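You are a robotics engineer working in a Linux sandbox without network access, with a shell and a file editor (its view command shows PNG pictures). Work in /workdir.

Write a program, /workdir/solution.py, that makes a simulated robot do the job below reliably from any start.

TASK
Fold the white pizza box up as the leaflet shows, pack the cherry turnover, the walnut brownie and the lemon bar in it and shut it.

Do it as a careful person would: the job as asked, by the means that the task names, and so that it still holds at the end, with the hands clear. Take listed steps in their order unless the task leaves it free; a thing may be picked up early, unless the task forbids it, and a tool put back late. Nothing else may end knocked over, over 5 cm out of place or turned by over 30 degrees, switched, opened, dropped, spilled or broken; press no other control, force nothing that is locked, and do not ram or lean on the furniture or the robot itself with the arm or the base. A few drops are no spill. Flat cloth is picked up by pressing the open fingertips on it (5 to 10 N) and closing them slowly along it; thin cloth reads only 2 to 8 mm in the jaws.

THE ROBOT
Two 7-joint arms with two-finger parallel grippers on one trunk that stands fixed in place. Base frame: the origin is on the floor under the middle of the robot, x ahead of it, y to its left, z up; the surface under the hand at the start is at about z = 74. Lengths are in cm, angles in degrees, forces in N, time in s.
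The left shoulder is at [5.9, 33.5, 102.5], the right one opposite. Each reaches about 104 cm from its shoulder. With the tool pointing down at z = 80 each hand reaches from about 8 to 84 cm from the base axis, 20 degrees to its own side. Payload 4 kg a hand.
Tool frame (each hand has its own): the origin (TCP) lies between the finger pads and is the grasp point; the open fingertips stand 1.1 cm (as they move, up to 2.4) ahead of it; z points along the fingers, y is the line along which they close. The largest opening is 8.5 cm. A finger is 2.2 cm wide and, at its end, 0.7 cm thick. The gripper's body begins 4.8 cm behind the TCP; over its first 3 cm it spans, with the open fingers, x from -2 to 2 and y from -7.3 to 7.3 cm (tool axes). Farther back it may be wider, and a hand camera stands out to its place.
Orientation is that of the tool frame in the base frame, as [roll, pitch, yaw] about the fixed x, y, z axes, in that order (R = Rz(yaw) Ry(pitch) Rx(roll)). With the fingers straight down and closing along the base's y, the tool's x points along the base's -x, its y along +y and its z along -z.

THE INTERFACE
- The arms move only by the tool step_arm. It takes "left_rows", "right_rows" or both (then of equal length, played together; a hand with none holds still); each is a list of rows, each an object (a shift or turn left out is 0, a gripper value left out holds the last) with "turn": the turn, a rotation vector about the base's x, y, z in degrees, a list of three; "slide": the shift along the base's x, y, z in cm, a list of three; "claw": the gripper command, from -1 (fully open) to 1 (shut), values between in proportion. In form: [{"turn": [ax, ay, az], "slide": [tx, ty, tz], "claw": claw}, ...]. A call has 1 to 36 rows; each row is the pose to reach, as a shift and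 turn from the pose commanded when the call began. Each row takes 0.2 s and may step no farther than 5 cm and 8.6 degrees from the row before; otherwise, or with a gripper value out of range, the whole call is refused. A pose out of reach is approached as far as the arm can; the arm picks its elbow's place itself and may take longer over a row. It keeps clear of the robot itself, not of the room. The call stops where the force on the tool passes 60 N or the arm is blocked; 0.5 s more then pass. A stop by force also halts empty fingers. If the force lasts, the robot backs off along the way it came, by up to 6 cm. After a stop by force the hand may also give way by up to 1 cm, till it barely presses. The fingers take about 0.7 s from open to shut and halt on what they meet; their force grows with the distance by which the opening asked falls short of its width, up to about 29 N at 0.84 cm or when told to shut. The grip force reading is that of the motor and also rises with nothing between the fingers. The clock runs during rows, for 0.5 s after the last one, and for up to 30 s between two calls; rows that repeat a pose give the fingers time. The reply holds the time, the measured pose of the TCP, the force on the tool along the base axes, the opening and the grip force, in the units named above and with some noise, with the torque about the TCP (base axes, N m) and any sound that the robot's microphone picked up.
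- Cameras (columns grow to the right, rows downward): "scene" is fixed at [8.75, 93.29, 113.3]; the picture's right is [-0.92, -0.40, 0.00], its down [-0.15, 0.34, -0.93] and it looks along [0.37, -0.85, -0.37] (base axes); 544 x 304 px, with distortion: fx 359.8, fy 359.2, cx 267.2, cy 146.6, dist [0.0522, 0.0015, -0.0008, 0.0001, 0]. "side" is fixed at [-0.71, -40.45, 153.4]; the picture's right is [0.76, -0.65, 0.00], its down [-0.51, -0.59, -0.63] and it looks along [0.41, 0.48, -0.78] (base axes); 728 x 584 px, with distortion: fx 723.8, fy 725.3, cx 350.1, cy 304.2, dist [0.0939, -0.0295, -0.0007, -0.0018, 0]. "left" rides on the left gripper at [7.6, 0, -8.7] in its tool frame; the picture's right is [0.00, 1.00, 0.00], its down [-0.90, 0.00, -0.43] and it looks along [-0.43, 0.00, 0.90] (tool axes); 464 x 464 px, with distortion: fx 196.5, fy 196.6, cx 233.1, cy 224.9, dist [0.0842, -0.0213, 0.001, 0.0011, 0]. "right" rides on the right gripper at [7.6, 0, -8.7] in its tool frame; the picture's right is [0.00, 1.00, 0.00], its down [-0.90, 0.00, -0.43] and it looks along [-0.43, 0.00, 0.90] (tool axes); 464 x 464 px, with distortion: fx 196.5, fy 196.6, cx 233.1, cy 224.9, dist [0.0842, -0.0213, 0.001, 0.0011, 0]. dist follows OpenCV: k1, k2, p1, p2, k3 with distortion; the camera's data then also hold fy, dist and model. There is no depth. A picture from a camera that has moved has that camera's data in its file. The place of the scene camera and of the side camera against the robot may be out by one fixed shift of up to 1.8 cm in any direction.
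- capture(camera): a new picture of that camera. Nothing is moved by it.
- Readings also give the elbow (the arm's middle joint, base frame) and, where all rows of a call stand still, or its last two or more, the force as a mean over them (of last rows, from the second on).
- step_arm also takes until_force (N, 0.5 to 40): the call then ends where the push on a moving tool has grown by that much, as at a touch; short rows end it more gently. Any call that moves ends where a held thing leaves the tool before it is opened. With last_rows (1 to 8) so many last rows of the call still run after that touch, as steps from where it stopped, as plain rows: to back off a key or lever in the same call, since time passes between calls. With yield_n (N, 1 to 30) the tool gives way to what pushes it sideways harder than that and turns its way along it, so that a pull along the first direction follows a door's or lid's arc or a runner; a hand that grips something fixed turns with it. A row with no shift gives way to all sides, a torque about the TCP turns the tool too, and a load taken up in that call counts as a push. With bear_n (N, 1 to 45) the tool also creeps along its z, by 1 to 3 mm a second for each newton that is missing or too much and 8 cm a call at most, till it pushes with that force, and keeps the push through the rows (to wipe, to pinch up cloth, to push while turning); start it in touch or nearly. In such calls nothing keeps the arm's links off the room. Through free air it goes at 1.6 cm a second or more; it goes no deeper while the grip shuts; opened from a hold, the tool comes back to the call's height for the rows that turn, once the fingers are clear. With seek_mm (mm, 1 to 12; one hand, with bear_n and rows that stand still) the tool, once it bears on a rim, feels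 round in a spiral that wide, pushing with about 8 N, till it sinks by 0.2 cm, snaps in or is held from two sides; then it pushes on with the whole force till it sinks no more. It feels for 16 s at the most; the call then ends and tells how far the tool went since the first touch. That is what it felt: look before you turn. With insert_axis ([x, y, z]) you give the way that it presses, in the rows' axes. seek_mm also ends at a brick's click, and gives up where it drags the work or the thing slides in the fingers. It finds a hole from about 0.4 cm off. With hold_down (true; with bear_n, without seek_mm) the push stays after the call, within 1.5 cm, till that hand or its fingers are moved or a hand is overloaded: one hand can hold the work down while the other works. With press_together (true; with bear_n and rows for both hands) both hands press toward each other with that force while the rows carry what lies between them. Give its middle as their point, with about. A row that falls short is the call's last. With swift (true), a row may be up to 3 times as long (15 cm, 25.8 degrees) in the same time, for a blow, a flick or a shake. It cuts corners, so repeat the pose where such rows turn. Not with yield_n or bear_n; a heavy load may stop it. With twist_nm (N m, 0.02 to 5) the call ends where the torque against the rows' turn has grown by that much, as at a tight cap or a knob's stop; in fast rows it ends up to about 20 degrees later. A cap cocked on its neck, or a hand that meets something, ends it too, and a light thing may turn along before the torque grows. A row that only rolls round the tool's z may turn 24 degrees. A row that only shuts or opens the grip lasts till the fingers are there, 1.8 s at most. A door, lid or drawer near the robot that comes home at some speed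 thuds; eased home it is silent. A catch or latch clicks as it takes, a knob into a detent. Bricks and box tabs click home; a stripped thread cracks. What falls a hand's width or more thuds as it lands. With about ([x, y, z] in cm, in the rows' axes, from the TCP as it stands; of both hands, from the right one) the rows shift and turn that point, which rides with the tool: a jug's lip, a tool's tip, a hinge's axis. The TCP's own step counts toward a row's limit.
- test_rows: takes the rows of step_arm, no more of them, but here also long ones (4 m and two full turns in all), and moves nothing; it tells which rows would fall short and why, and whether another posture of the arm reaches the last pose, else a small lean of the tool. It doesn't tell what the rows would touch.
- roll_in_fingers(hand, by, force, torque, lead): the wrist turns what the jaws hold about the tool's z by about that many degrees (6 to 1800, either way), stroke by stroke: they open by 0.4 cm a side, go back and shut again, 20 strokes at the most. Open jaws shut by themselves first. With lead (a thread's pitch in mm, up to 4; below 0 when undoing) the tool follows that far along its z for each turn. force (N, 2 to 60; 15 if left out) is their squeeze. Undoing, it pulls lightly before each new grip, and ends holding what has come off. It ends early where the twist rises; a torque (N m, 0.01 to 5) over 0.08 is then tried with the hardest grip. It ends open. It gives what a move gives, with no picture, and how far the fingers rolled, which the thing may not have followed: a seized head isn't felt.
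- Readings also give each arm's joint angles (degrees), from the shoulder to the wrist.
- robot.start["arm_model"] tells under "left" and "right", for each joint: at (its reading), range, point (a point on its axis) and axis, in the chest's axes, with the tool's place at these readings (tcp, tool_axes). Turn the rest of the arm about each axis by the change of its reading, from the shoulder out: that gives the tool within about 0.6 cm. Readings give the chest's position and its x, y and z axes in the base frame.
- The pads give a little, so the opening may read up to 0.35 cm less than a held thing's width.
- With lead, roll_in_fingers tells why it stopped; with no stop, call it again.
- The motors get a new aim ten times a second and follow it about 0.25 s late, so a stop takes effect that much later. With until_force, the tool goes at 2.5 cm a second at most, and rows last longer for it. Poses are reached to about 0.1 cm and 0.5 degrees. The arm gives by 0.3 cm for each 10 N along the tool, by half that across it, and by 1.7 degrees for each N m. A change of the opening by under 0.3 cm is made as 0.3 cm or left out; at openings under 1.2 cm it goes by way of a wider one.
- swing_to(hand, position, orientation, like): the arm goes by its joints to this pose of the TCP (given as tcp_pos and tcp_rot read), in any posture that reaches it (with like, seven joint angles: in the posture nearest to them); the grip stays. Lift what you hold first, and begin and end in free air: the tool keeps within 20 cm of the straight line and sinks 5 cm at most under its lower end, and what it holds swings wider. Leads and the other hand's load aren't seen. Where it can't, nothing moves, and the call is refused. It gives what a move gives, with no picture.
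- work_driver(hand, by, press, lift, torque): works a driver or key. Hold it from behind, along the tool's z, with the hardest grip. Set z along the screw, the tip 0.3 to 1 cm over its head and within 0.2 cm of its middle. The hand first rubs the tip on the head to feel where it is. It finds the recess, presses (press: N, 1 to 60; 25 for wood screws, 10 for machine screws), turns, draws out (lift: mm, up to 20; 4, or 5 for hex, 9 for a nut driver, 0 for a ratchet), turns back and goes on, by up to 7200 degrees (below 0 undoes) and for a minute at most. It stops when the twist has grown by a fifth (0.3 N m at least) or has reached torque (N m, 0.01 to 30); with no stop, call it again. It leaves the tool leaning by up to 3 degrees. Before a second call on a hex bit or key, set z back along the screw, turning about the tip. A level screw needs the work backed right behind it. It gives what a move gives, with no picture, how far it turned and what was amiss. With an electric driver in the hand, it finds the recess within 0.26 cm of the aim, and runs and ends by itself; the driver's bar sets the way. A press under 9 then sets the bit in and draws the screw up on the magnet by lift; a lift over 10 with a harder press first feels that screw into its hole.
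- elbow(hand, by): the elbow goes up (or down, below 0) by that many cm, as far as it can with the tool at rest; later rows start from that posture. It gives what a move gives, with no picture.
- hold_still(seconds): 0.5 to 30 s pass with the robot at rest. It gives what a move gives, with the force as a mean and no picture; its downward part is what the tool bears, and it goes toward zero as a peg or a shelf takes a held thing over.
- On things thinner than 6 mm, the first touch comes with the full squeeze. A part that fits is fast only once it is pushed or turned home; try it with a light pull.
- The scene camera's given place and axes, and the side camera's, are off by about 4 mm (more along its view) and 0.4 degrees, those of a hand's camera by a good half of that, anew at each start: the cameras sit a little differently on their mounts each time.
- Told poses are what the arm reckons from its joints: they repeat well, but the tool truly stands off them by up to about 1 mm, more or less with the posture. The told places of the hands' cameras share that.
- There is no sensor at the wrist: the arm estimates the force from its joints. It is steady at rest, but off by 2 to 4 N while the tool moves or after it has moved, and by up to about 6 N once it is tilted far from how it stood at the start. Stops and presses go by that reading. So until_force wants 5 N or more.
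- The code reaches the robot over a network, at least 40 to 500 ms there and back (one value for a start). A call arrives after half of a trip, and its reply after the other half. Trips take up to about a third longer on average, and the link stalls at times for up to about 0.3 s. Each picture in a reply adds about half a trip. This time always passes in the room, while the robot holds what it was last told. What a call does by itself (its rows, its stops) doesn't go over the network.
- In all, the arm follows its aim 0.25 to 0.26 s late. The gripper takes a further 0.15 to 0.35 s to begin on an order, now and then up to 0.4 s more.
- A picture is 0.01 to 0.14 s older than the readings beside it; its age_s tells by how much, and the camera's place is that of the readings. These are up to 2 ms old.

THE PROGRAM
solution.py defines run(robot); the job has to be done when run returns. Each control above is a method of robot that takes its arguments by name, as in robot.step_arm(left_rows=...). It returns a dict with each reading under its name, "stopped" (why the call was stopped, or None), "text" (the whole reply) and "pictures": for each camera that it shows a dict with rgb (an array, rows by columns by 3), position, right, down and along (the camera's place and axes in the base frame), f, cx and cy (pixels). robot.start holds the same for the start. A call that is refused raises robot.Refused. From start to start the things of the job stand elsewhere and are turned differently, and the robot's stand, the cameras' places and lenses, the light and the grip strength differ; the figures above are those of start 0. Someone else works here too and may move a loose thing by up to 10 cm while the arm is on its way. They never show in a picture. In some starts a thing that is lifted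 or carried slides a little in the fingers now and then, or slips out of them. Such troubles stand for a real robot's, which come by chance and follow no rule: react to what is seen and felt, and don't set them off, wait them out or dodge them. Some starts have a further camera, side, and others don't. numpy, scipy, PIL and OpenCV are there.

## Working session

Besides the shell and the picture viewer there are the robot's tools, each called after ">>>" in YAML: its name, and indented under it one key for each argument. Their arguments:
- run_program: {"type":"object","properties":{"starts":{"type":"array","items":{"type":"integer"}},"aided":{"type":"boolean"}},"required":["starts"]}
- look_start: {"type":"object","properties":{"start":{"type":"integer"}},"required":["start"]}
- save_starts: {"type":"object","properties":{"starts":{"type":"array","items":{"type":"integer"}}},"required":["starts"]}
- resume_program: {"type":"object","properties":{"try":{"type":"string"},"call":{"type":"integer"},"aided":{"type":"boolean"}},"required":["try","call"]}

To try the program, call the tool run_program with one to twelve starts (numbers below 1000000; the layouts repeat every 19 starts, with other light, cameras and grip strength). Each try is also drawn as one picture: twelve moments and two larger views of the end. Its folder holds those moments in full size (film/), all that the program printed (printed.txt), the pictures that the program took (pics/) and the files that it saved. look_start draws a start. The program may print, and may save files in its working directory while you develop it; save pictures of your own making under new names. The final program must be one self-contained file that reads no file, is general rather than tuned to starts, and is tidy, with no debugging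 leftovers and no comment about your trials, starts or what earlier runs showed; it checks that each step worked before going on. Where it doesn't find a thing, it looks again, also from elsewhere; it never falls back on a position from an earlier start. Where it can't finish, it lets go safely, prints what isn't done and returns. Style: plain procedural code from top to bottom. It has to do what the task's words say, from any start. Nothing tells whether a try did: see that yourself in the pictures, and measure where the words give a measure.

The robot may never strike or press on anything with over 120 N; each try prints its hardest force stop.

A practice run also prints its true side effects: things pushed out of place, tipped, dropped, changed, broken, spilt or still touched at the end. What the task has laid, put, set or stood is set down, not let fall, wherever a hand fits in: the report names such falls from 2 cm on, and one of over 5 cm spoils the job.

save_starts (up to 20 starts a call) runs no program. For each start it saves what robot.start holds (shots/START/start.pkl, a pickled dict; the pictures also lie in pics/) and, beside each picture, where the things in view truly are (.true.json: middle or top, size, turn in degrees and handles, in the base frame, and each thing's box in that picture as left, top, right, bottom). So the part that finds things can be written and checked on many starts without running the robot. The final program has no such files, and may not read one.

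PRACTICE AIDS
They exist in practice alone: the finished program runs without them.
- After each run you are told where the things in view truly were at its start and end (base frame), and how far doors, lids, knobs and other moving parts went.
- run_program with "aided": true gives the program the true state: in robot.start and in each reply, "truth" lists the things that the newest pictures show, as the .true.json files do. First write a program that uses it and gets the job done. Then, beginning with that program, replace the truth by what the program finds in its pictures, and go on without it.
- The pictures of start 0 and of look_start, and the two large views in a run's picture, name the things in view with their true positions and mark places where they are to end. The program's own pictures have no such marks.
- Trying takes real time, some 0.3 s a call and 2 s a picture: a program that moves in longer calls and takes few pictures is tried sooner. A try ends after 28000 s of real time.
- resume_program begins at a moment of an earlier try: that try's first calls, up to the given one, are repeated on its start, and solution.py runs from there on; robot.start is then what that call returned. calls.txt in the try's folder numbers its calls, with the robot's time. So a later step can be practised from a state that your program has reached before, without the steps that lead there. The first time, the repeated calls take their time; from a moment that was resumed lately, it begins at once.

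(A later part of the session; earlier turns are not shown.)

```bash
cd /workdir; cat dev/p7_*.py dev/p8_*.py dev/harness.py dev/mk.py
```

```text
# ---------------------------------------------------------------- packing

def grasp_at(place, near_yaw):
    """The frame in which the right hand takes a pastry: its place, with the yaw that is the nearer of the two."""
    yaw = near_yaw + (place[2] - near_yaw + 90) % 180 - 90
    return np.r_[place[:2], yaw - 180 * (yaw > 35)]


def around_pastry(name, frame, height):
    """The row that has the right hand's fingers on either side of a pastry, their lowest point at this height."""
    width = PASTRIES[name][1]
    R = in_reach("right", np.zeros(3), tool(0), frame, 72)
    tips = height + FACE * abs(R[2, 0]) + (width / 2 + 0.7) * abs(R[2, 1])
    return pose([0, 0, tips], R, width, frame=frame)[:2] + (width + 1.5,)


def sight_pastry(name):
    """Find a pastry on the table and come down over it, looking again on the way. Returns its grasp frame."""
    place, height = find_pastry(name), 7
    for _ in range(8):
        frame = grasp_at(place, -65 if height == 7 else frame[2])
        if height == 7:
            travel("right", around_pastry(name, frame, height), alone=True)
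        else:
            lower("right", around_pastry(name, frame, height))
        seen = pastry_in(take("right"), name, place)
        place = find_pastry(name) if seen is None else seen
        still = seen is not None and np.linalg.norm(place[:2] - frame[:2]) < 1.5
        if still and height == 3:
            return grasp_at(place, frame[2])
        height = 3 if still else 7
    raise Failed("the %s does not stay in place" % name)


def close_gently(name):
    """Close the fingers step by step only till they touch, so that they leave no dent."""
    set_opening("right", PASTRIES[name][1] + 0.5)
    for width in np.arange(PASTRIES[name][1], 1.5, -0.3):
        S["load"] = False
        go("right", [S["right"] + (width,)] * 6)
        S["load"] = True
        if carrying():
            return
    raise Failed("the %s is not between the fingers" % name)


def move_pastry(name, frame, floor):
    """Take the pastry under the hand across its width, carry it low (but over the wall) and set it down in its place."""
    _, width, (x, y, yaw) = PASTRIES[name]
    p, axes, wide = around_pastry(name, frame, floor + 0.2)
    go("right", [(p + 2.6 * Z, axes, wide), (p, axes, wide)], step=0.4, until_force=6)
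    close_gently(name)

    spot = np.r_[placed([x, y, 0], S["box"])[:2], S["box"][2] + yaw]
    spots = [grasp_at(spot, frame[2]), grasp_at(spot, frame[2]) - [0, 0, 180]]
    turns = [option[2] - frame[2] for option in spots]
    goals = [placed([0, 0, 2 * CARD - floor], spot) + rot(Z, turn) @ (p - placed([0, 0, 0], frame)) for turn in turns]
    k = int(wrist_distance("right", goals[0] - 31 * rot(Z, turns[0]) @ axes[:, 2]) > 72)
    q, turn = goals[k], turns[k]
    way = []
    for part in np.linspace(0, 1, 25):
        point = p + part * (q - p)
        gap = np.linalg.norm(np.maximum(np.abs(point[:2] - S["box"][:2]) - 9.8, 0))
        way.append((point + np.interp(gap, [6, 10], [6.5, 2.8]) * Z, rot(Z, part * turn) @ axes, None))
    go("right", way[:1], step=0.5)
    go("right", way[1:])
    if not carrying():
        raise Failed("the %s has slipped out of the fingers" % name)
    go("right", [(q + Z, way[-1][1], None)], step=0.6)
    go("right", [(q + 0.05 * Z, way[-1][1], None)], step=0.2)
    S["load"] = False
    set_opening("right", width + 1.2)
    go("right", [(q + 9 * Z, way[-1][1], None)], step=1.0)


def to_be_moved(name, place, size):
    """Whether a pastry in the box lies off its place, whole in sight and with room for the fingers."""
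    solid, _, spot = PASTRIES[name]
    off = np.linalg.norm(place[:2] - spot[:2]) > 1.2 or abs((place[2] - spot[2] + 90) % 180 - 90) > 20
    whole = np.all(np.abs(size - np.ptp(solid[:, :2], axis=0)) < 1.2)
    return off and whole and np.all(np.abs(place[:2]) + 5.4 * np.abs(rot(Z, place[2])[:2, 1]) < 9)


def pack(name):
    """Bring a pastry into the box, or put it straight if it has come to lie there, and see that it is in."""
    park("left")
    inside = food_in_box()
    if inside is None:
        place_box(BOX_AREAS + [(-14, 14, -15, 0)], [("right", (3.4, 3.4))])
        move_pastry(name, sight_pastry(name), 0)
    elif to_be_moved(name, *inside):
        x, y, yaw = inside[0]
        frame = grasp_at(np.r_[placed([x, y, 0], S["box"])[:2], S["box"][2] + yaw], -65)
        travel("right", around_pastry(name, frame, 7), alone=True)
        move_pastry(name, frame, 2 * CARD)
    inside = food_in_box()
    if inside is None or to_be_moved(name, *inside):
        raise Failed("the %s is not in its place in the box" % name)
    S["packed"][name] = inside[0]


# ---------------------------------------------------------------- shutting

LID_STATES = [dict(back=back, lid=lid) for back, lid in ((90, 91), (90, 80), (85, 58), (60, 25), (34, 0), (0, 0))]


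def on_lid(angle, along):
    """A point on the outside of the lid, which leans by angle from upright over the standing back wall."""
    return [0, 9.67, 4.95] + rot(X, angle) @ [0, CARD, along]


def pushing(point):
    """The row that has the narrow faces of the left hand's open fingers at this point, from behind the box."""
    return pose(point, tool(270), OPEN, inner_face(tool(270), Y))


def look_at_lid():
    park("left", 26)
    expect({}, *LID_STATES)
    look_over("right", -8, tool(0, 22, -90), 25)
    expect({})


def hold_front_wall():
    R, wall = tool(0, 45, 180), np.array([-5.6, -9.3, 3.6])
    hover("right", wall, R, 3.0, height=12)
    travel("right", pose(wall - 4 * R[:, 2], R, 3.0), 0)
    lower("right", pose(wall, R, 3.0))
    go("right", [pose(wall, R, 0.6)] * 4)


def stand_back_wall():
    """Swing lid and back wall up by the far wing; the crease then keeps them off the table."""
    R = tool(90, 40, 90)

    def by_wing(angle, width=0.0, away=0.0):
        point = on_panel("back", np.array([8.62, 21.5, 1.74]) - away * R[:, 2], {"back": angle})
        return pose(point, rot(X, angle) @ R, width)

    hover("left", (8.6, 28), R, 3.0, height=12)
    go("left", [by_wing(0, 3.0, 5)])
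    lower("left", by_wing(0, 3.0))
    go("left", [by_wing(0)] * 4)
    if not 0.12 < opening("left") < 0.7:
        raise Failed("the far wing is not between the fingers")
    go("left", [by_wing(angle) for angle in range(2, 89, 2)])
    wait(15)
    go("left", [by_wing(angle) for angle in range(85, 45, -3)])
    go("left", [by_wing(46, 3.0)] * 4 + [by_wing(46, 3.0, 8)])
    travel("left", pushing([0, 34.5, 24]), 26)
    expect(dict(back=34), dict(back=0))
    likeliest(take("left"))
    if not S["creases"]["back"]:
        raise Failed("the lid has fallen back on the table")


def push_lid_over():
    """The left hand pushes the back wall upright and the lid over, till the wings are in and the flap is near the wall."""
    travel("left", pushing([0, 34.5, 24]), 26)
    lower("left", pushing([0, 34.5, 9.5]))
    go("left", [behind_panel(np.array([0, 9.67, 0]), Y, 23.27, angle, tool(270), 2.5) for angle in range(30, 90, 3)], step=1.5)
    go("left", [pushing(on_lid(angle, 15.8)) for angle in range(3, 49, 3)])
    set_opening("right", 2.5)
    p, axes = S["right"]
    go("right", [(p - 4 * axes[:, 2], axes, None), (p - 4 * axes[:, 2] + [0, -10, 6], axes, None)])
    go("left", [pushing(on_lid(angle, np.interp(angle, [60, 72], [15.8, 7]))) for angle in np.arange(51, 72.1, 1.5)], step=1.0)
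    wait(5)
    expect(dict(back=88, lid=73))


def tuck_flap():
    """The right hand takes the lid over, one finger on it and one before the flap. With the left hand as a stop
    behind the box, it bends the flap in behind the front wall and presses the lid home."""
    def corner(angle, width, tilt, away=0.0, shift=0.0):
        R = tool(0, tilt, -90)
        return pose(on_lid(angle, 15.3) + shift * Y - away * R[:, 2], R, width, width / 2 * Y)

    travel("right", corner(72, 8, 19, 5), 18)
    look("right")
    lower("right", corner(73, 8, 20))
    go("left", [pushing(on_lid(72, 7) + 1.5 * Z), pushing([0, 11.5, 8.5])], step=1.0)
    lower("left", pushing([0, 11.5, 3]))
    go("left", [pushing([0, 9.7, 3])], step=0.3)
    go("right", [corner(73, width, 20) for width in np.linspace(8, 3.5, 10)] + [corner(73, 3.5, 20)] * 2)
    shift = 0.0
    for _ in range(3):
        span = fingertip("left", inner_face(tool(270), Y))[1] - fingertip("right", -opening("right") / 2 * Y)[1]
        if span < 17.9:
            break
        shift += min(span - 17.75, 0.6)
        go("right", [corner(73, 3.5, 20, shift=shift)], step=0.2)
    go("right", [corner(angle, 3.5, angle - 53, shift=shift) for angle in range(74, 82)], until_force=15)
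    go("right", [corner(81, 3.5 + 4.5 * part, 28 * (1 - part), shift=shift * (1 - part)) for part in np.linspace(0, 1, 10)])
    go("right", [corner(90, 8, 0)], step=0.3, until_force=15)
    go("right", [corner(93, 8, 0)], step=0.3)
    wait(10)
    go("right", [corner(90, 8, 0, 2)], step=0.3)
    go("left", [pushing([0, 12, 3]), pushing([0, 14, 14])], step=1.5)
    expect(LID_STATES[0])


def shut_lid():
    """Go on from wherever the lid stands, and see that it stays down once it is let go."""
    look_at_lid()
    if S["creases"]["back"] < 70:
        place_box(BOX_AREAS + [(0, 16, 0, 33)], [("right", (0, -9))])
        hold_front_wall()
    if S["creases"]["back"] < 20:
        stand_back_wall()
    if S["creases"]["lid"] < 85:
        push_lid_over()
        tuck_flap()
    wait(10)
    look_at_lid()
    if S["creases"]["lid"] < 85:
        raise Failed("the lid does not stay down")


# ---------------------------------------------------------------- the job

def let_go():
    """Set down what is carried, take both hands off the box and bring them back to their own sides."""
    if carrying():
        p, R = S["right"]
        play("right", rows_along((p, R), [(p - (fingertip("right")[2] - 0.5) * Z, R, None)], 0.4, 8)[:36], until_force=6)
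    S["load"] = False
    if S["holder"]:
        release()
    for hand in OTHER:
        set_opening(hand, min(opening(hand) + 2, OPEN))
        p, R = S[hand]
        play(hand, rows_along((p, R), [(p - 5 * R[:, 2], R, None)], 1.0, 8))
    for hand in OTHER:
        try:
            park(hand, 26)
        except Failed:
            take_posture(hand)


STEPS = [
    ("finding the blank", survey),
    ("folding the near side", fold_near_side),
    ("folding the far side", fold_far_side),
    ("folding the back ears", fold_back_ears),
    ("folding the front ears", fold_front_ears),
    ("raising the front wall", raise_front),
    ("locking the front wall", lock_front),
    ("folding the far wing", fold_far_wing),
    ("folding the near wing", fold_near_wing),
    ("folding the flap", fold_flap),
    ("packing the cherry turnover", lambda: pack("cherry turnover")),
    ("packing the walnut brownie", lambda: pack("walnut brownie")),
    ("packing the lemon bar", lambda: pack("lemon bar")),
    ("shutting the lid", shut_lid),
]


def succeeds(robot, title, step):
    try:
        step()
    except (Failed, robot.Refused) as trouble:
        print("While %s: %s." % (title, trouble))
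        return False
    return True


def run(robot):
    S.update(robot=robot, reply=robot.start, mount={}, creases=dict.fromkeys(PANELS, 0), packed={}, holder=None,
             load=False, clicks=0, edge=0, clear=np.zeros((len(MAP_X), len(MAP_Y)), bool))
    for hand in OTHER:
        S[hand] = measured(hand)
    for k, (title, step) in enumerate(STEPS):
        expect({})
        for _ in range(4):
            if succeeds(robot, title, step):
                break
            succeeds(robot, "letting go", let_go)
        else:
            print("Not done: " + ", ".join(title for title, _ in STEPS[k:]) + ".")
            return
    print("The box is folded, packed and shut.")


# ======== dev harness ========
import pickle, base64, zlib, traceback, sys
np.set_printoptions(precision=2, suppress=True, linewidth=200)
TRUTH = {}
import builtins
def print(*a, **k):
    with open("log.txt", "a") as f: builtins.print(*a, file=f, **k)
    if str(a[0]).startswith(("!!", "Not done", "While")): builtins.print(str(a[0])[:150])
class Proxy:
    def __init__(self, robot): self.r = robot; self.start = robot.start; self.Refused = robot.Refused
    def __getattr__(self, name):
        f = getattr(self.r, name)
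        def call(**kw):
            r = f(**kw)
            if name == "capture":
                TRUTH["fresh"] = set()
                for t in r.get("truth") or []:
                    n = t["name"].replace("white pizza box ", ""); TRUTH[n] = t; TRUTH["fresh"].add(n)
            for line in r.get("text", "").split("\n"):
                if "heard" in line or "out of reach" in line: print("   >> t=%d" % r["time_s"], line[:170])
            if r.get("stopped"): print("   >> t=%d STOP" % r["time_s"], r["stopped"][:110], "L", r["left_force"], "R", r["right_force"])
            return r
        return call
_take = take
def take(camera):
    v = _take(camera); TRUTH["n"] = TRUTH.get("n", 0) + 1
    pickle.dump(dict(position=v["position"], camera=camera, truth={n: TRUTH[n] for n in TRUTH["fresh"]}, **{n: S.get(n) for n in ("box", "creases", "mount", "edge")}), open("view%03d.pkl" % TRUTH["n"], "wb"))
    return v
def angles():
    return " ".join("%s=%.0f" % ("".join(w[0] for w in n.split()).upper(), TRUTH[n]["now"]) for n in sorted(TRUTH["fresh"]) if abs(TRUTH[n].get("now", 0)) > 1.5)
def box_error(place):
    if "white pizza box" not in TRUTH["fresh"]: return "?"
    b = TRUTH["white pizza box"]; yaw = b["yaw"]
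    if "lid" in TRUTH["fresh"] and abs(TRUTH["lid"]["now"]) < 2 and abs(TRUTH.get("back wall", {"now": 0})["now"]) < 2:
        d = np.subtract(TRUTH["lid"]["centre"], b["centre"]); yaw = np.degrees(np.arctan2(-d[0], d[1]))
    return str(place - np.r_[b["centre"][:2], yaw]) + (" tilt %s" % b["tilt"] if b["tilt"] else "")
_fit = fit
def fit(*a):
    r = _fit(*a); TRUTH.setdefault("fits", []).append("%d/%.2f" % (r[1], r[2])); return r
_look = look
def look(hand):
    TRUTH["fits"] = []
    try: r = _look(hand)
    except Failed: print("   look failed", TRUTH["fits"]); raise
    print("   look %s t=%d" % (hand[0], S["reply"]["time_s"]), S["box"], "err", box_error(S["box"]), "moved %.1f" % r[1], ",".join(TRUTH["fits"]), angles()); return r
_calibrate = calibrate
def calibrate(views):
    _calibrate(views); print("   calibrated err", box_error(S["box"]), "edge", S["edge"], S["mount"])
_press = press
def press(hand, load):
    _press(hand, load); print("   press", hand[0], force(hand), pushed_back(hand), fingertip(hand))
_lift_edge = lift_edge
def lift_edge(hand, crease, out, *a):
    r = _lift_edge(hand, crease, out, *a); print("   lift", np.array(r), "held %.2f" % (pushed_back(hand) @ out)); return r
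_best_place = best_place
def best_place(*a):
    r = _best_place(*a); print("   place", r, "edge", S["edge"]); return r
_pastry_in = pastry_in
def pastry_in(view, name, near=None):
    TRUTH["fits"] = []; r = _pastry_in(view, name, near); t = TRUTH.get(name) if name in TRUTH["fresh"] else None
    print("   see", name, r, "true", t and (t["centre"], t["yaw"], t["tilt"]), TRUTH["fits"]); return r
_food_in_box = food_in_box
def food_in_box():
    r = _food_in_box(); print("   inside", r, [(n[:1], TRUTH[n]["centre"], TRUTH[n]["yaw"], TRUTH[n]["tilt"]) for n in PASTRIES if n in TRUTH["fresh"] and n not in S["packed"]]); return r
_carrying = carrying
def carrying():
    r = _carrying()
    if S["load"]: print("   grip reads %.2f %.1f N" % (opening("right"), S["reply"]["right_finger_force"]), r)
    return r
_check_room = check_room
def check_room(*a):
    before = S["clear"].copy()
    try: _check_room(*a)
    finally:
        if (before != S["clear"]).any(): print("   room: things", np.sum(before != S["clear"]), [(n[:1], TRUTH[n]["centre"]) for n in PASTRIES if n in TRUTH["fresh"]])
_likeliest = likeliest
def likeliest(view):
    before = dict(S["creases"]); _likeliest(view)
    if S["creases"] != before: print("   creases ->", {n: a for n, a in S["creases"].items() if a != before[n]}, angles())
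def peek(cam="side"):
    if cam not in S["robot"].start.get("pictures", {cam: 0}) and RESUME is None: cam = "scene"
    S["robot"].capture(camera=cam); b = TRUTH.get("white pizza box")
    print("   peek t=%d" % S["reply"]["time_s"], b and b["centre"], b and b["yaw"], angles(), [(n[:1], TRUTH[n]["centre"], TRUTH[n]["tilt"]) for n in PASTRIES if n in TRUTH["fresh"] and b and np.hypot(*np.subtract(TRUTH[n]["centre"], b["centre"])[:2]) < 12])
def run(robot):
    S.update(robot=Proxy(robot), reply=robot.start, mount={}, creases=dict.fromkeys(PANELS, 0), packed={}, holder=None, load=False, clicks=0, edge=0, clear=np.zeros((len(MAP_X), len(MAP_Y)), bool))
    if "left_tcp_pos" not in robot.start: wait(0.5)
    for hand in OTHER: S[hand] = measured(hand)
    first = 0
    if RESUME:
        state = pickle.loads(zlib.decompress(base64.b64decode(RESUME))); first = state.pop("k"); S.update(state)
    for k, (title, step) in list(enumerate(STEPS))[first:LAST + 1]:
        wait(0.5); expect({})
        print("== %d %s t=%.1f" % (k, title, S["reply"]["time_s"]))
        pickle.dump({"k": k, "time": S["reply"]["time_s"], **{n: v for n, v in S.items() if n not in ("robot", "reply")}}, open("ck%02d.pkl" % k, "wb"))
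        for _ in range(TRIES):
            try:
                step(); break
            except Failed as trouble:
                print("!! While %s: %s. t=%d" % (title, trouble, S["reply"]["time_s"]), [f.name for f in traceback.extract_tb(sys.exc_info()[2])][1:]); peek()
                if TRIES > 1: succeeds(robot, "letting go", let_go)
        else:
            print("Not done"); return
    EXTRA()
    wait(20); peek()
def EXTRA(): pass
#!/usr/bin/env python3
"""mk.py final | mk.py dev [last] [tries] | mk.py resume RUN K [last] [tries]   (+ dev/extra.py if it exists)"""
import sys,glob,pickle,base64,zlib,os
src="".join(open(f).read() for f in sorted(glob.glob('/workdir/dev/p[0-9]_*.py')))
a=sys.argv[1:]
if a[0]!='final':
    res=None
    if a[0]=='resume':
        n,_,st_=a[1].partition(':'); d=glob.glob('/workdir/runs/%03d_start%s'%(int(n),st_ or '*'))[0]; f=glob.glob(d+'/**/ck%02d.pkl'%int(a[2]),recursive=True)[0]
        st=pickle.load(open(f,'rb')); t=st.pop('time'); res=base64.b64encode(zlib.compress(pickle.dumps(st))).decode()
        calls=[l.split() for l in open(d+'/calls.txt') if l[0].isdigit()]
        c=min((l for l in calls if l[3]=='hold_still'),key=lambda l:abs(float(l[1])-t)); print('resume',os.path.basename(d),'call',c[0],c[1],t); a=a[2:]
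    src+=open('/workdir/dev/harness.py').read()+"RESUME=%r\nLAST=%s\nTRIES=%s\n"%(res,a[1] if len(a)>1 else 99,a[2] if len(a)>2 else 1)
    if os.path.exists('/workdir/dev/extra.py'): src+=open('/workdir/dev/extra.py').read()
open('/workdir/solution.py','w').write(src); compile(src,'s','exec')
```

```bash
cd /workdir; for s in 14 36; do echo "#### $s"; sed -n '/== 3 /,/== 5 /p' runs/041_start$s/log.txt | cut -c1-260; done; for d in runs/040_* runs/041_*; do echo $d $(grep -A3 '== 5 ' $d/log.txt | grep -o 'L[BF]E=[-0-9]*\|R[BF]E=[-0-9]*' | head -4) $(tail -1 $d/log.txt | cut -c1-200); done
```

```text
#### 14
== 3 folding the back ears t=237.7
   place None edge 31.5
   look r t=254 [45.89  8.08  0.68] err [-0.01 -0.02 -0.32] moved 0.3 131/0.95 LBE=-17 LFE=-17 LS=88 RBE=-27 RFE=-27 RS=91
   press r [ 0.4 -1.1 18.8] [0.28 0.21 1.  ] [ 0.09 -5.03  0.66]
   look l t=270 [45.81  8.19  0.43] err [-0.09  0.09 -0.06] moved 0.2 180/0.92 LBE=-17 LFE=-17 LS=88 RBE=-27 RFE=-27 RS=91
   creases -> {'far back ear': -20} LBE=11 LFE=-17 LS=88 RFE=-27 RS=91
   look l t=321 [ 48.55   4.67 -11.09] err [-0.05 -0.03  0.41] moved 9.3 27/0.15,32/0.20,154/0.93 LBE=11 LFE=-17 LS=88 RFE=-27 RS=91
!! While folding the back ears: the box has slid from under the hand. t=321 ['fold_back_ears', 'fold_ears', 'hover']
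   peek t=321 [48.6, 4.7, 74.1] -11.0 LBE=11 LFE=-17 LS=88 RFE=-27 RS=91 []
   place [46.  8.  0.] edge 31.5
   look r t=346 [ 48.48   4.43 -11.17] err [-0.12 -0.17 -0.17] moved 0.2 87/0.97 LBE=11 LFE=-17 LS=88 RBE=-27 RFE=-27 RS=91
   look r t=360 [45.94  7.95 -0.15] err [-0.06 -0.25 -0.15] moved 0.1 88/0.99 LBE=11 LFE=-17 LS=88 RBE=-27 RFE=-27 RS=91
   look r t=373 [46.05  8.2  -0.21] err [ 0.05  0.   -0.21] moved 0.3 126/0.94 LBE=11 LFE=-17 LS=88 RBE=-27 RFE=-27 RS=91
   press r [ 3.6 -0.6 16.4] [0.29 0.27 0.96] [ 0.1  -5.04  0.67]
   look l t=385 [45.93  8.21 -0.3 ] err [-0.07  0.01 -0.06] moved 0.1 168/0.88 LBE=11 LFE=-17 LS=88 RBE=-27 RFE=-27 RS=91
   look l t=412 [45.84  8.21  0.29] err [-0.06  0.11  0.05] moved 0.4 163/0.89 LBE=11 LFE=-17 LS=88 RBE=95 RFE=-27 RS=82
== 4 folding the front ears t=415.6
   place None edge 31.5
   look l t=421 [45.83  8.22  0.27] err [-0.07  0.12  0.03] moved 0.0 143/0.88 LBE=11 LFE=-17 LS=88 RBE=95 RFE=-27 RS=82
   press l [-1.   0.1 35.1] [ 0.55 -0.23  1.74] [0.03 4.94 0.56]
   look r t=434 [45.91  8.08  0.32] err [ 0.01 -0.02  0.07] moved 0.2 136/0.89 LBE=11 LFE=-17 LS=88 RBE=95 RFE=-27 RS=82
   look r t=484 [45.97  8.19  0.65] err [-0.03 -0.01 -0.08] moved 0.2 122/0.90 LBE=11 LFE=83 LS=84 RBE=95 RFE=81 RS=86
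== 5 raising the front wall t=486.2
#### 36
== 3 folding the back ears t=263.3
   place [46. 21.  0.] edge 26.5
   look r t=279 [43.85 21.99 -0.55] err [ 0.15 -0.31 -0.55] moved 0.4 86/0.98 LBE=-21 LFE=-21 LS=89 RBE=-12 RFE=-12 RS=87
   look r t=294 [46.12 20.73 -0.49] err [ 0.12 -0.37 -0.49] moved 0.5 77/0.99 LBE=-21 LFE=-21 LS=89 RBE=-12 RFE=-12 RS=87
   look r t=309 [46.1  20.84 -0.33] err [ 0.1  -0.26 -0.33] moved 0.1 127/1.00 LBE=-21 LFE=-21 LS=89 RBE=-12 RFE=-12 RS=87
   press r [ 0.1  2.  16.5] [0.26 0.55 1.13] [ 0.11 -4.94  0.6 ]
   look l t=328 [45.96 21.12 -0.19] err [-0.04  0.02  0.05] moved 0.4 163/0.87 LBE=-21 LFE=-21 LS=89 RBE=-12 RFE=-12 RS=87
   look l t=383 [45.67 20.66  2.17] err [ 0.07 -0.04  0.23] moved 1.5 155/0.84,160/0.85,157/0.85 LBE=96 LFE=-20 LS=80 RBE=95 RFE=-12 RS=78
!! While folding the back ears: the box has slid from under the hand. t=383 ['fold_back_ears', 'fold_ears', 'hover']
   peek t=383 [45.6, 20.7, 74.1] 2.0 LBE=96 LFE=-20 LS=80 RBE=95 RFE=-12 RS=78 []
   place None edge 26.5
   look r t=408 [45.66 20.45  1.81] err [ 0.06 -0.25 -0.19] moved 0.3 106/0.98 LBE=96 LFE=-20 LS=80 RBE=95 RFE=-12 RS=78
   press r [-1.3  1.3 15. ] [0.26 0.27 1.07] [ 0.04 -4.96  0.6 ]
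   look l t=423 [45.67 20.7   2.15] err [-0.03  0.   -0.03] moved 0.3 154/0.86 LBE=96 LFE=-20 LS=80 RBE=95 RFE=-12 RS=78
== 4 folding the front ears t=427.6
   place None edge 26.5
   look l t=435 [45.66 20.84  1.95] err [0.06 0.14 0.01] moved 0.2 153/0.97 LBE=96 LFE=-20 LS=80 RBE=95 RFE=-12 RS=78
   press l [ 0.2  0.4 35.7] [ 0.43 -0.05  1.55] [-0.09  5.03  0.52]
   look r t=450 [45.73 20.42  1.91] err [ 0.13 -0.28 -0.04] moved 0.4 123/0.88 LBE=96 LFE=-20 LS=80 RBE=95 RFE=-12 RS=78
   look r t=504 [45.76 20.57  1.95] err [ 0.06 -0.13 -0.23] moved 0.2 120/0.91 LBE=96 LFE=81 LS=85 RBE=95 RFE=81 RS=83
== 5 raising the front wall t=506.6
runs/040_start0 LBE=94 LFE=82 RBE=94 RFE=82 peek t=1262 [45.9, 7.8, 74.1] 0.0 FW=89 IW=87 LFE=90 LLW=88 LS=90 L=93 LF=87 RFE=90 RLW=88 RS=90 WT=92 [('c', [45.7, 3.6, 75.3], 0), ('w', [49.3, 11.0, 75.2], 0), ('l', [42.5, 11.2, 75.3], 0)]
runs/040_start11 LBE=94 LFE=82 RBE=94 RFE=83 peek t=1384 [45.9, 7.8, 74.1] 0.0 FW=89 IW=90 LFE=90 LLW=89 LS=90 L=92 LF=88 RFE=90 RLW=88 RS=90 WT=90 [('c', [45.8, 3.9, 75.3], 0), ('w', [49.3, 11.1, 75.2], 0), ('l', [42.5, 11.2, 75.3], 0)]
runs/040_start12 LBE=95 LFE=82 RBE=94 RFE=83 peek t=1217 [46.2, 7.9, 74.1] -1.0 FW=89 IW=87 LFE=90 LLW=88 LS=90 L=92 LF=88 RFE=90 RLW=88 RS=90 WT=92 [('c', [46.1, 3.9, 75.3], 0), ('w', [49.7, 11.1, 75.2], 0), ('l', [42.9, 11.6, 75.3], 0)]
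runs/040_start13 LBE=94 LFE=82 RBE=94 RFE=83 peek t=1201 [46.0, 8.1, 74.1] 1.0 FW=89 IW=88 LFE=90 LLW=89 LS=90 L=92 LF=88 RFE=90 RLW=88 RS=90 WT=91 [('c', [46.0, 4.1, 75.3], 0), ('w', [49.3, 11.6, 75.2], 0), ('l', [42.5, 11.4, 75.3], 0)]
runs/040_start14 LBE=95 LFE=83 RBE=94 RFE=82 peek t=1222 [47.3, 7.8, 74.1] -1.0 FW=89 IW=88 LFE=90 LLW=88 LS=90 L=91 LF=88 RFE=90 RLW=88 RS=90 WT=92 [('c', [47.0, 3.8, 75.3], 0), ('w', [50.8, 10.9, 74.9], 0), ('l', [43.9, 11.1, 75.3], 0)]
runs/040_start18 LBE=93 LFE=81 RBE=93 RFE=81 Not done
runs/040_start3 LBE=94 LFE=82 RBE=99 RFE=84 peek t=1162 [47.3, 7.6, 74.1] 0.0 FW=89 IW=88 LFE=90 LLW=88 LS=90 L=92 LF=88 RFE=90 RLW=88 RS=90 WT=92 [('c', [47.2, 3.6, 75.3], 0), ('w', [50.7, 10.8, 75.2], 0), ('l', [43.9, 11.0, 75.3], 0)]
runs/040_start4 Not done
runs/040_start5 LBE=94 LFE=81 RBE=95 RFE=82 peek t=1240 [45.9, 8.0, 74.1] 2.0 FW=89 IW=89 LFE=90 LLW=88 LS=90 L=92 LF=88 RFE=90 RLW=88 RS=90 WT=90 [('c', [46.0, 3.9, 75.3], 0), ('w', [49.1, 11.4, 75.2], 0), ('l', [42.3, 11.2, 75.3], 0)]
runs/040_start6 LBE=93 LFE=82 RBE=94 RFE=81 peek t=1163 [47.2, 7.6, 74.1] 0.0 FW=89 IW=88 LFE=90 LLW=88 LS=90 L=92 LF=88 RFE=90 RLW=88 RS=90 WT=91 [('c', [47.3, 3.7, 75.3], 0), ('w', [50.6, 11.1, 75.2], 0), ('l', [43.9, 11.1, 75.3], 0)]
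runs/040_start8 LBE=93 LFE=82 RBE=92 RFE=82 peek t=1243 [46.0, 8.8, 74.1] -1.0 FW=89 IW=94 LFE=90 LLW=90 LS=90 L=93 LF=88 RFE=90 RLW=88 RS=90 WT=86 [('c', [45.8, 4.7, 75.3], 0), ('w', [49.5, 12.0, 75.2], 0), ('l', [42.7, 12.3, 75.3], 0)]
runs/040_start9 LBE=94 LFE=82 RBE=93 RFE=81 peek t=1120 [48.6, 7.7, 74.1] 1.0 FW=89 IW=93 LFE=90 LLW=88 LS=90 L=92 LF=89 RFE=90 RLW=88 RS=90 WT=86 [('c', [48.8, 3.7, 75.3], 0), ('w', [51.9, 11.1, 75.2], 0), ('l', [45.2, 11.0, 75.3], 0)]
runs/041_start14 LBE=11 LFE=82 RBE=95 RFE=81 Not done
runs/041_start15 LBE=95 LFE=82 RBE=91 RFE=81 peek t=1230 [47.3, 7.3, 74.1] -1.0 FW=89 IW=88 LFE=90 LLW=89 LS=90 L=93 LF=88 RFE=90 RLW=88 RS=90 WT=91 [('c', [47.2, 3.4, 75.3], 0), ('w', [50.8, 10.8, 75.2], 0), ('l', [44.0, 10.9, 75.3], 0)]
runs/041_start18 LBE=96 LFE=83 RBE=91 RFE=82 peek t=1222 [47.2, 7.5, 74.1] -1.0 FW=89 IW=88 LFE=90 LLW=88 LS=90 L=92 LF=88 RFE=90 RLW=89 RS=90 WT=92 [('c', [47.1, 3.6, 75.3], 0), ('w', [50.6, 10.8, 75.2], 0), ('l', [43.8, 10.9, 75.3], 0)]
runs/041_start2 LBE=97 LFE=80 RBE=88 RFE=83 peek t=1227 [45.9, 8.0, 74.1] 0.0 FW=89 IW=94 LFE=90 LLW=88 LS=90 L=92 LF=88 RFE=90 RLW=88 RS=89 WT=85 [('c', [45.7, 3.9, 75.3], 0), ('w', [49.3, 11.2, 75.2], 0), ('l', [42.6, 11.4, 75.3], 0)]
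runs/041_start26 LBE=94 LFE=81 RBE=93 RFE=80 peek t=1191 [49.0, 11.6, 74.1] -1.0 FW=89 IW=96 LFE=90 LLW=89 LS=90 L=93 LF=87 RFE=90 RLW=88 RS=90 WT=83 [('c', [48.9, 7.6, 75.3], 0), ('w', [52.5, 15.1, 75.2], 0), ('l', [45.7, 15.1, 75.3], 0)]
runs/041_start29 LBE=96 LFE=81 RBE=90 RFE=81 peek t=1180 [46.0, 7.7, 74.1] 0.0 FW=89 IW=93 LFE=90 LLW=88 LS=90 L=92 LF=88 RFE=90 RLW=88 RS=90 WT=86 [('c', [46.0, 3.6, 75.3], 0), ('w', [49.4, 11.1, 75.2], 0), ('l', [42.6, 11.2, 75.3], 0)]
runs/041_start36 LBE=96 LFE=81 RBE=95 RFE=81 peek t=1398 [46.1, 10.6, 74.1] -1.0 FW=89 IW=94 LFE=90 LLW=89 LS=90 L=92 LF=88 RFE=90 RLW=88 RS=90 WT=85 [('c', [46.1, 6.4, 75.3], 0), ('w', [49.6, 13.8, 75.2], 0), ('l', [42.8, 14.0, 75.3], 0)]
runs/041_start4 LBE=95 LFE=82 RBE=94 RFE=82 peek t=1183 [47.2, 7.5, 74.1] -2.0 FW=89 IW=87 LFE=90 LLW=89 LS=90 L=91 LF=88 RFE=90 RLW=88 RS=90 WT=92 [('c', [46.9, 3.6, 75.3], 0), ('w', [50.8, 10.7, 75.2], 0), ('l', [44.0, 11.1, 75.3], 0)]
```

```bash
cd /workdir; ls runs/041_start14 | head -30; awk '$2>260 && $2<330' runs/041_start14/calls.txt | cut -c1-330; ls runs/041_start14/pics | head -30; ls runs/041_start14/film
```

```text
calls.txt
ck00.pkl
ck01.pkl
ck02.pkl
ck03.pkl
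ck04.pkl
ck05.pkl
ck06.pkl
ck07.pkl
ck08.pkl
ck09.pkl
ck10.pkl
ck11.pkl
ck12.pkl
ck13.pkl
film
film.png
log.txt
pics
printed.txt
solution.py
view001.pkl
view002.pkl
view003.pkl
view004.pkl
view005.pkl
view006.pkl
view007.pkl
view008.pkl
view009.pkl
106 260.5 s step_arm
107 261.3 s step_arm
108 262.3 s step_arm
109 263.1 s step_arm
110 263.9 s step_arm
111 269.3 s step_arm
112 270.4 s hold_still
113 270.5 s capture
114 272.6 s step_arm
115 275.8 s step_arm
116 281.2 s step_arm
117 291.8 s hold_still
118 294.2 s step_arm
119 296.6 s step_arm
120 299.8 s step_arm
121 305.2 s step_arm
122 315.8 s hold_still
123 318.2 s step_arm
124 320.0 s step_arm
125 321.2 s hold_still
126 321.3 s capture
127 322.1 s capture
128 323.8 s step_arm
129 325.2 s step_arm
130 326.8 s step_arm
131 328.6 s step_arm
000_left.json
000_left.png
000_right.json
000_right.png
000_scene.json
000_scene.png
000_side.json
000_side.png
011_left.json
011_left.png
015_left.json
015_left.png
019_left.json
019_left.png
024_right.json
024_right.png
028_right.json
028_right.png
032_right.json
032_right.png
038_left.json
038_left.png
049_right.json
049_right.png
053_right.json
053_right.png
070_right.json
070_right.png
078_right.json
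078_right.png
00_0s.png
01_34s.png
02_73s.png
03_162s.png
04_241s.png
05_352s.png
06_494s.png
07_684s.png
08_907s.png
09_1125s.png
10_1323s.png
11_1486s.png
```

```bash
cd /workdir; for d in runs/037_* runs/040_* runs/041_*; do echo $d; sed -n '/== 3 /,/== 4 /p' $d/log.txt | grep 'look l\|!!' | cut -c1-170; done
```

```text
runs/037_start0
   look l t=322 [44.85 10.29  0.17] err [-0.05 -0.01 -0.07] moved 0.2 172/0.85,176/0.87,176/0.87 LBE=-13 LFE=-13 LS=88 RBE=-36 RFE=-36 RS=93
   look l t=376 [44.86 10.33  0.1 ] err [-0.04  0.13 -0.15] moved 0.1 159/0.97 LBE=94 LFE=-13 LS=81 RBE=95 RFE=-36 RS=86
runs/037_start1
   look l t=292 [41.94 10.1   0.26] err [-0.06  0.1  -0.23] moved 0.2 191/0.94 LBE=-20 LFE=-20 LS=89 RBE=-27 RFE=-27 RS=91
   look l t=342 [41.97 10.07  0.44] err [-0.03  0.07 -0.04] moved 0.1 166/0.88 LBE=94 LFE=-20 LS=82 RBE=94 RFE=-27 RS=84
runs/037_start10
   look l t=305 [47.07 26.07  0.59] err [ 0.07 -0.03  0.35] moved 0.2 153/0.82,154/0.83,154/0.83 LBE=-13 LFE=-13 LS=88 RBE=-29 RFE=-30 RS=91
   look l t=357 [47.15 26.13  0.65] err [0.15 0.03 0.65] moved 0.1 154/0.87 LBE=94 LFE=-13 LS=81 RBE=94 RFE=-29 RS=83
runs/037_start13
   look l t=282 [46.69 26.2   0.18] err [-0.11 -0.    0.18] moved 0.3 174/0.88 LBE=-25 LFE=-25 LS=90 RBE=-13 RFE=-13 RS=88
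   look l t=333 [46.71 26.22  0.  ] err [-0.09  0.02  0.  ] moved 0.1 169/0.90 LBE=94 LFE=-25 LS=84 RBE=93 RFE=-13 RS=80
runs/037_start16
   look l t=296 [45.78  9.3   0.54] err [-0.12  0.1  -0.19] moved 0.2 161/0.83,151/0.78,155/0.80 LBE=-30 LFE=-30 LS=90 RBE=-13 RFE=-13 RS=88
   look l t=348 [45.77  9.33  0.75] err [-0.03  0.13  0.02] moved 0.1 150/0.86 LBE=95 LFE=-30 LS=84 RBE=94 RFE=-13 RS=80
runs/037_start17
   look l t=302 [45.97 21.23  0.13] err [-0.03  0.03 -0.11] moved 0.2 177/0.90 LBE=-17 LFE=-17 LS=88 RBE=-24 RFE=-24 RS=90
   look l t=354 [46.   21.25  0.15] err [ 0.    0.05 -0.09] moved 0.0 180/0.95 LBE=94 LFE=-17 LS=82 RBE=94 RFE=-24 RS=83
runs/037_start18
runs/037_start7
   look l t=285 [47.67 21.26 -0.68] err [-0.13  0.06 -0.2 ] moved 0.3 118/0.98 LBE=-16 LFE=-16 LS=88 RBE=-13 RFE=-13 RS=88
   look l t=337 [47.7  21.25 -0.56] err [-0.1   0.05 -0.31] moved 0.1 120/0.97 LBE=94 LFE=-16 LS=81 RBE=93 RFE=-13 RS=81
runs/040_start0
   look l t=318 [44.95 11.22 -0.43] err [-0.05  0.12 -0.43] moved 0.2 188/0.90 LBE=-19 LFE=-19 LS=89 RBE=-29 RFE=-29 RS=91
   look l t=372 [44.96 11.28 -0.35] err [-0.04  0.18 -0.35] moved 0.1 186/0.96 LBE=94 LFE=-19 LS=81 RBE=94 RFE=-29 RS=84
runs/040_start11
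   look l t=324 [44.97 26.2  -0.03] err [-0.03  0.1  -0.03] moved 0.2 167/0.88 LBE=-13 LFE=-13 LS=88 RBE=-28 RFE=-28 RS=91
   look l t=378 [44.98 26.22 -0.02] err [-0.02  0.12 -0.02] moved 0.0 168/0.98 LBE=94 LFE=-13 LS=80 RBE=94 RFE=-28 RS=83
runs/040_start12
   look l t=310 [46.03 22.15 -0.29] err [ 0.03  0.05 -0.04] moved 0.1 173/0.88 LBE=-26 LFE=-26 LS=90 RBE=-25 RFE=-25 RS=90
   look l t=361 [46.04 22.21 -0.38] err [ 0.04  0.11 -0.14] moved 0.1 174/0.95 LBE=95 LFE=-26 LS=83 RBE=94 RFE=-25 RS=83
runs/040_start13
   look l t=315 [52.98 19.35  0.26] err [-0.02  0.05  0.02] moved 0.3 172/0.86 LBE=-13 LFE=-13 LS=88 RBE=-28 RFE=-28 RS=91
   look l t=366 [53.   19.35  0.3 ] err [-0.    0.05  0.3 ] moved 0.0 156/0.80,152/0.79,152/0.79 LBE=94 LFE=-13 LS=80 RBE=94 RFE=-28 RS=84
runs/040_start14
   look l t=270 [45.73  8.07  0.35] err [-0.07  0.07  0.11] moved 0.1 183/0.92 LBE=-22 LFE=-22 LS=90 RBE=-30 RFE=-29 RS=92
   look l t=320 [45.74  8.15  0.5 ] err [-0.06  0.15  0.01] moved 0.1 178/0.96 LBE=95 LFE=-22 LS=82 RBE=94 RFE=-29 RS=84
runs/040_start18
   look l t=293 [45.71 15.13  0.02] err [0.01 0.03 0.02] moved 0.2 178/0.94 LBE=-13 LFE=-13 LS=88 RBE=-20 RFE=-20 RS=89
   look l t=344 [45.7  15.1  -0.03] err [-0.    0.1  -0.03] moved 0.0 179/0.97 LBE=93 LFE=-13 LS=81 RBE=93 RFE=-20 RS=82
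runs/040_start3
   look l t=270 [43.87 15.   -0.12] err [ 0.07 -0.1  -0.12] moved 0.2 169/0.82,169/0.82,169/0.82 LBE=-26 LFE=-26 LS=90 RBE=-36 RFE=-36 RS=94
   look l t=320 [43.64 15.02  1.1 ] err [ 0.04  0.02 -0.1 ] moved 0.8 152/0.87 LBE=94 LFE=-26 LS=84 RBE=99 RFE=-36 RS=84
runs/040_start4
runs/040_start5
   look l t=293 [44.91 19.25  1.49] err [ 0.11 -0.05  0.76] moved 0.3 163/0.81,161/0.81,164/0.81 LBE=-13 LFE=-13 LS=87 RBE=-32 RFE=-32 RS=92
   look l t=345 [45.01 19.31  1.03] err [0.11 0.01 0.79] moved 0.3 153/0.83,151/0.83,151/0.83 LBE=94 LFE=-13 LS=81 RBE=95 RFE=-32 RS=85
runs/040_start6
   look l t=300 [45.77 11.38  0.9 ] err [0.07 0.08 0.17] moved 0.3 184/0.97 LBE=-19 LFE=-19 LS=89 RBE=-26 RFE=-26 RS=90
   look l t=352 [45.76 11.41  0.94] err [0.06 0.11 0.21] moved 0.0 167/0.93 LBE=94 LFE=-19 LS=82 RBE=94 RFE=-26 RS=83
runs/040_start8
   look l t=323 [45.99 18.37 -0.49] err [-0.01  0.07 -0.25] moved 0.3 153/0.87 LBE=-18 LFE=-18 LS=88 RBE=-14 RFE=-14 RS=88
   look l t=376 [46.01 18.4  -0.51] err [ 0.01  0.1  -0.27] moved 0.0 155/0.91 LBE=93 LFE=-18 LS=82 RBE=93 RFE=-14 RS=79
runs/040_start9
   look l t=286 [48.69  8.21  0.6 ] err [-0.01  0.01  0.36] moved 0.2 154/0.97 LBE=-23 LFE=-23 LS=90 RBE=-13 RFE=-13 RS=88
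   look l t=338 [48.65  8.19  0.91] err [-0.05 -0.01  0.19] moved 0.2 138/0.98 LBE=94 LFE=-23 LS=83 RBE=93 RFE=-13 RS=80
runs/041_start14
   look l t=270 [45.81  8.19  0.43] err [-0.09  0.09 -0.06] moved 0.2 180/0.92 LBE=-17 LFE=-17 LS=88 RBE=-27 RFE=-27 RS=91
   look l t=321 [ 48.55   4.67 -11.09] err [-0.05 -0.03  0.41] moved 9.3 27/0.15,32/0.20,154/0.93 LBE=11 LFE=-17 LS=88 RFE=-27 RS=91
!! While folding the back ears: the box has slid from under the hand. t=321 ['fold_back_ears', 'fold_ears', 'hover']
   look l t=385 [45.93  8.21 -0.3 ] err [-0.07  0.01 -0.06] moved 0.1 168/0.88 LBE=11 LFE=-17 LS=88 RBE=-27 RFE=-27 RS=91
   look l t=412 [45.84  8.21  0.29] err [-0.06  0.11  0.05] moved 0.4 163/0.89 LBE=11 LFE=-17 LS=88 RBE=95 RFE=-27 RS=82
runs/041_start15
   look l t=298 [44.84 15.2   0.24] err [-0.06  0.   -0.25] moved 0.2 188/0.90 LBE=-24 LFE=-24 LS=90 RBE=-25 RFE=-25 RS=90
   look l t=352 [45.03 15.16 -0.87] err [-0.07  0.16 -0.14] moved 0.7 187/0.94 LBE=95 LFE=-24 LS=82 RBE=91 RFE=-25 RS=83
runs/041_start18
   look l t=296 [45.82 15.13  0.06] err [-0.08  0.03 -0.18] moved 0.1 192/0.96 LBE=-15 LFE=-15 LS=88 RBE=-29 RFE=-29 RS=91
   look l t=346 [46.07 15.05 -0.95] err [-0.03  0.05 -0.22] moved 0.8 183/0.94 LBE=96 LFE=-15 LS=79 RBE=91 RFE=-29 RS=84
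runs/041_start2
   look l t=316 [46.03 26.21 -0.04] err [-0.07  0.01  0.2 ] moved 0.2 162/0.90 LBE=-12 LFE=-12 LS=87 RBE=-24 RFE=-24 RS=90
   look l t=366 [46.41 26.05 -1.96] err [-0.09  0.05  0.23] moved 1.3 164/0.94 LBE=97 LFE=-12 LS=77 RBE=88 RFE=-24 RS=85
runs/041_start26
   look l t=289 [48.47 23.39 -0.17] err [-0.03  0.09 -0.17] moved 0.4 125/0.98 LBE=-17 LFE=-17 LS=88 RBE=-13 RFE=-13 RS=87
   look l t=341 [48.35 23.17  1.1 ] err [-0.05  0.07 -0.11] moved 0.8 113/0.96 LBE=94 LFE=-17 LS=80 RBE=93 RFE=-13 RS=80
runs/041_start29
   look l t=292 [45.67 24.26 -0.07] err [-0.03  0.06 -0.07] moved 0.3 189/0.97 LBE=-21 LFE=-21 LS=89 RBE=-14 RFE=-14 RS=88
   look l t=343 [45.87 24.1  -0.83] err [-0.03 -0.    0.14] moved 0.6 160/0.87 LBE=96 LFE=-21 LS=80 RBE=90 RFE=-14 RS=81
runs/041_start36
   look l t=328 [45.96 21.12 -0.19] err [-0.04  0.02  0.05] moved 0.4 163/0.87 LBE=-21 LFE=-21 LS=89 RBE=-12 RFE=-12 RS=87
   look l t=383 [45.67 20.66  2.17] err [ 0.07 -0.04  0.23] moved 1.5 155/0.84,160/0.85,157/0.85 LBE=96 LFE=-20 LS=80 RBE=95 RFE=-12 RS=78
!! While folding the back ears: the box has slid from under the hand. t=383 ['fold_back_ears', 'fold_ears', 'hover']
   look l t=423 [45.67 20.7   2.15] err [-0.03  0.   -0.03] moved 0.3 154/0.86 LBE=96 LFE=-20 LS=80 RBE=95 RFE=-12 RS=78
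runs/041_start4
   look l t=286 [47.96  8.16 -0.44] err [-0.14 -0.04 -0.44] moved 0.2 185/0.93 LBE=-20 LFE=-20 LS=89 RBE=-30 RFE=-30 RS=92
   look l t=336 [47.91  8.12 -0.41] err [-0.09  0.02 -0.17] moved 0.1 173/0.95 LBE=95 LFE=-20 LS=81 RBE=94 RFE=-30 RS=83
```

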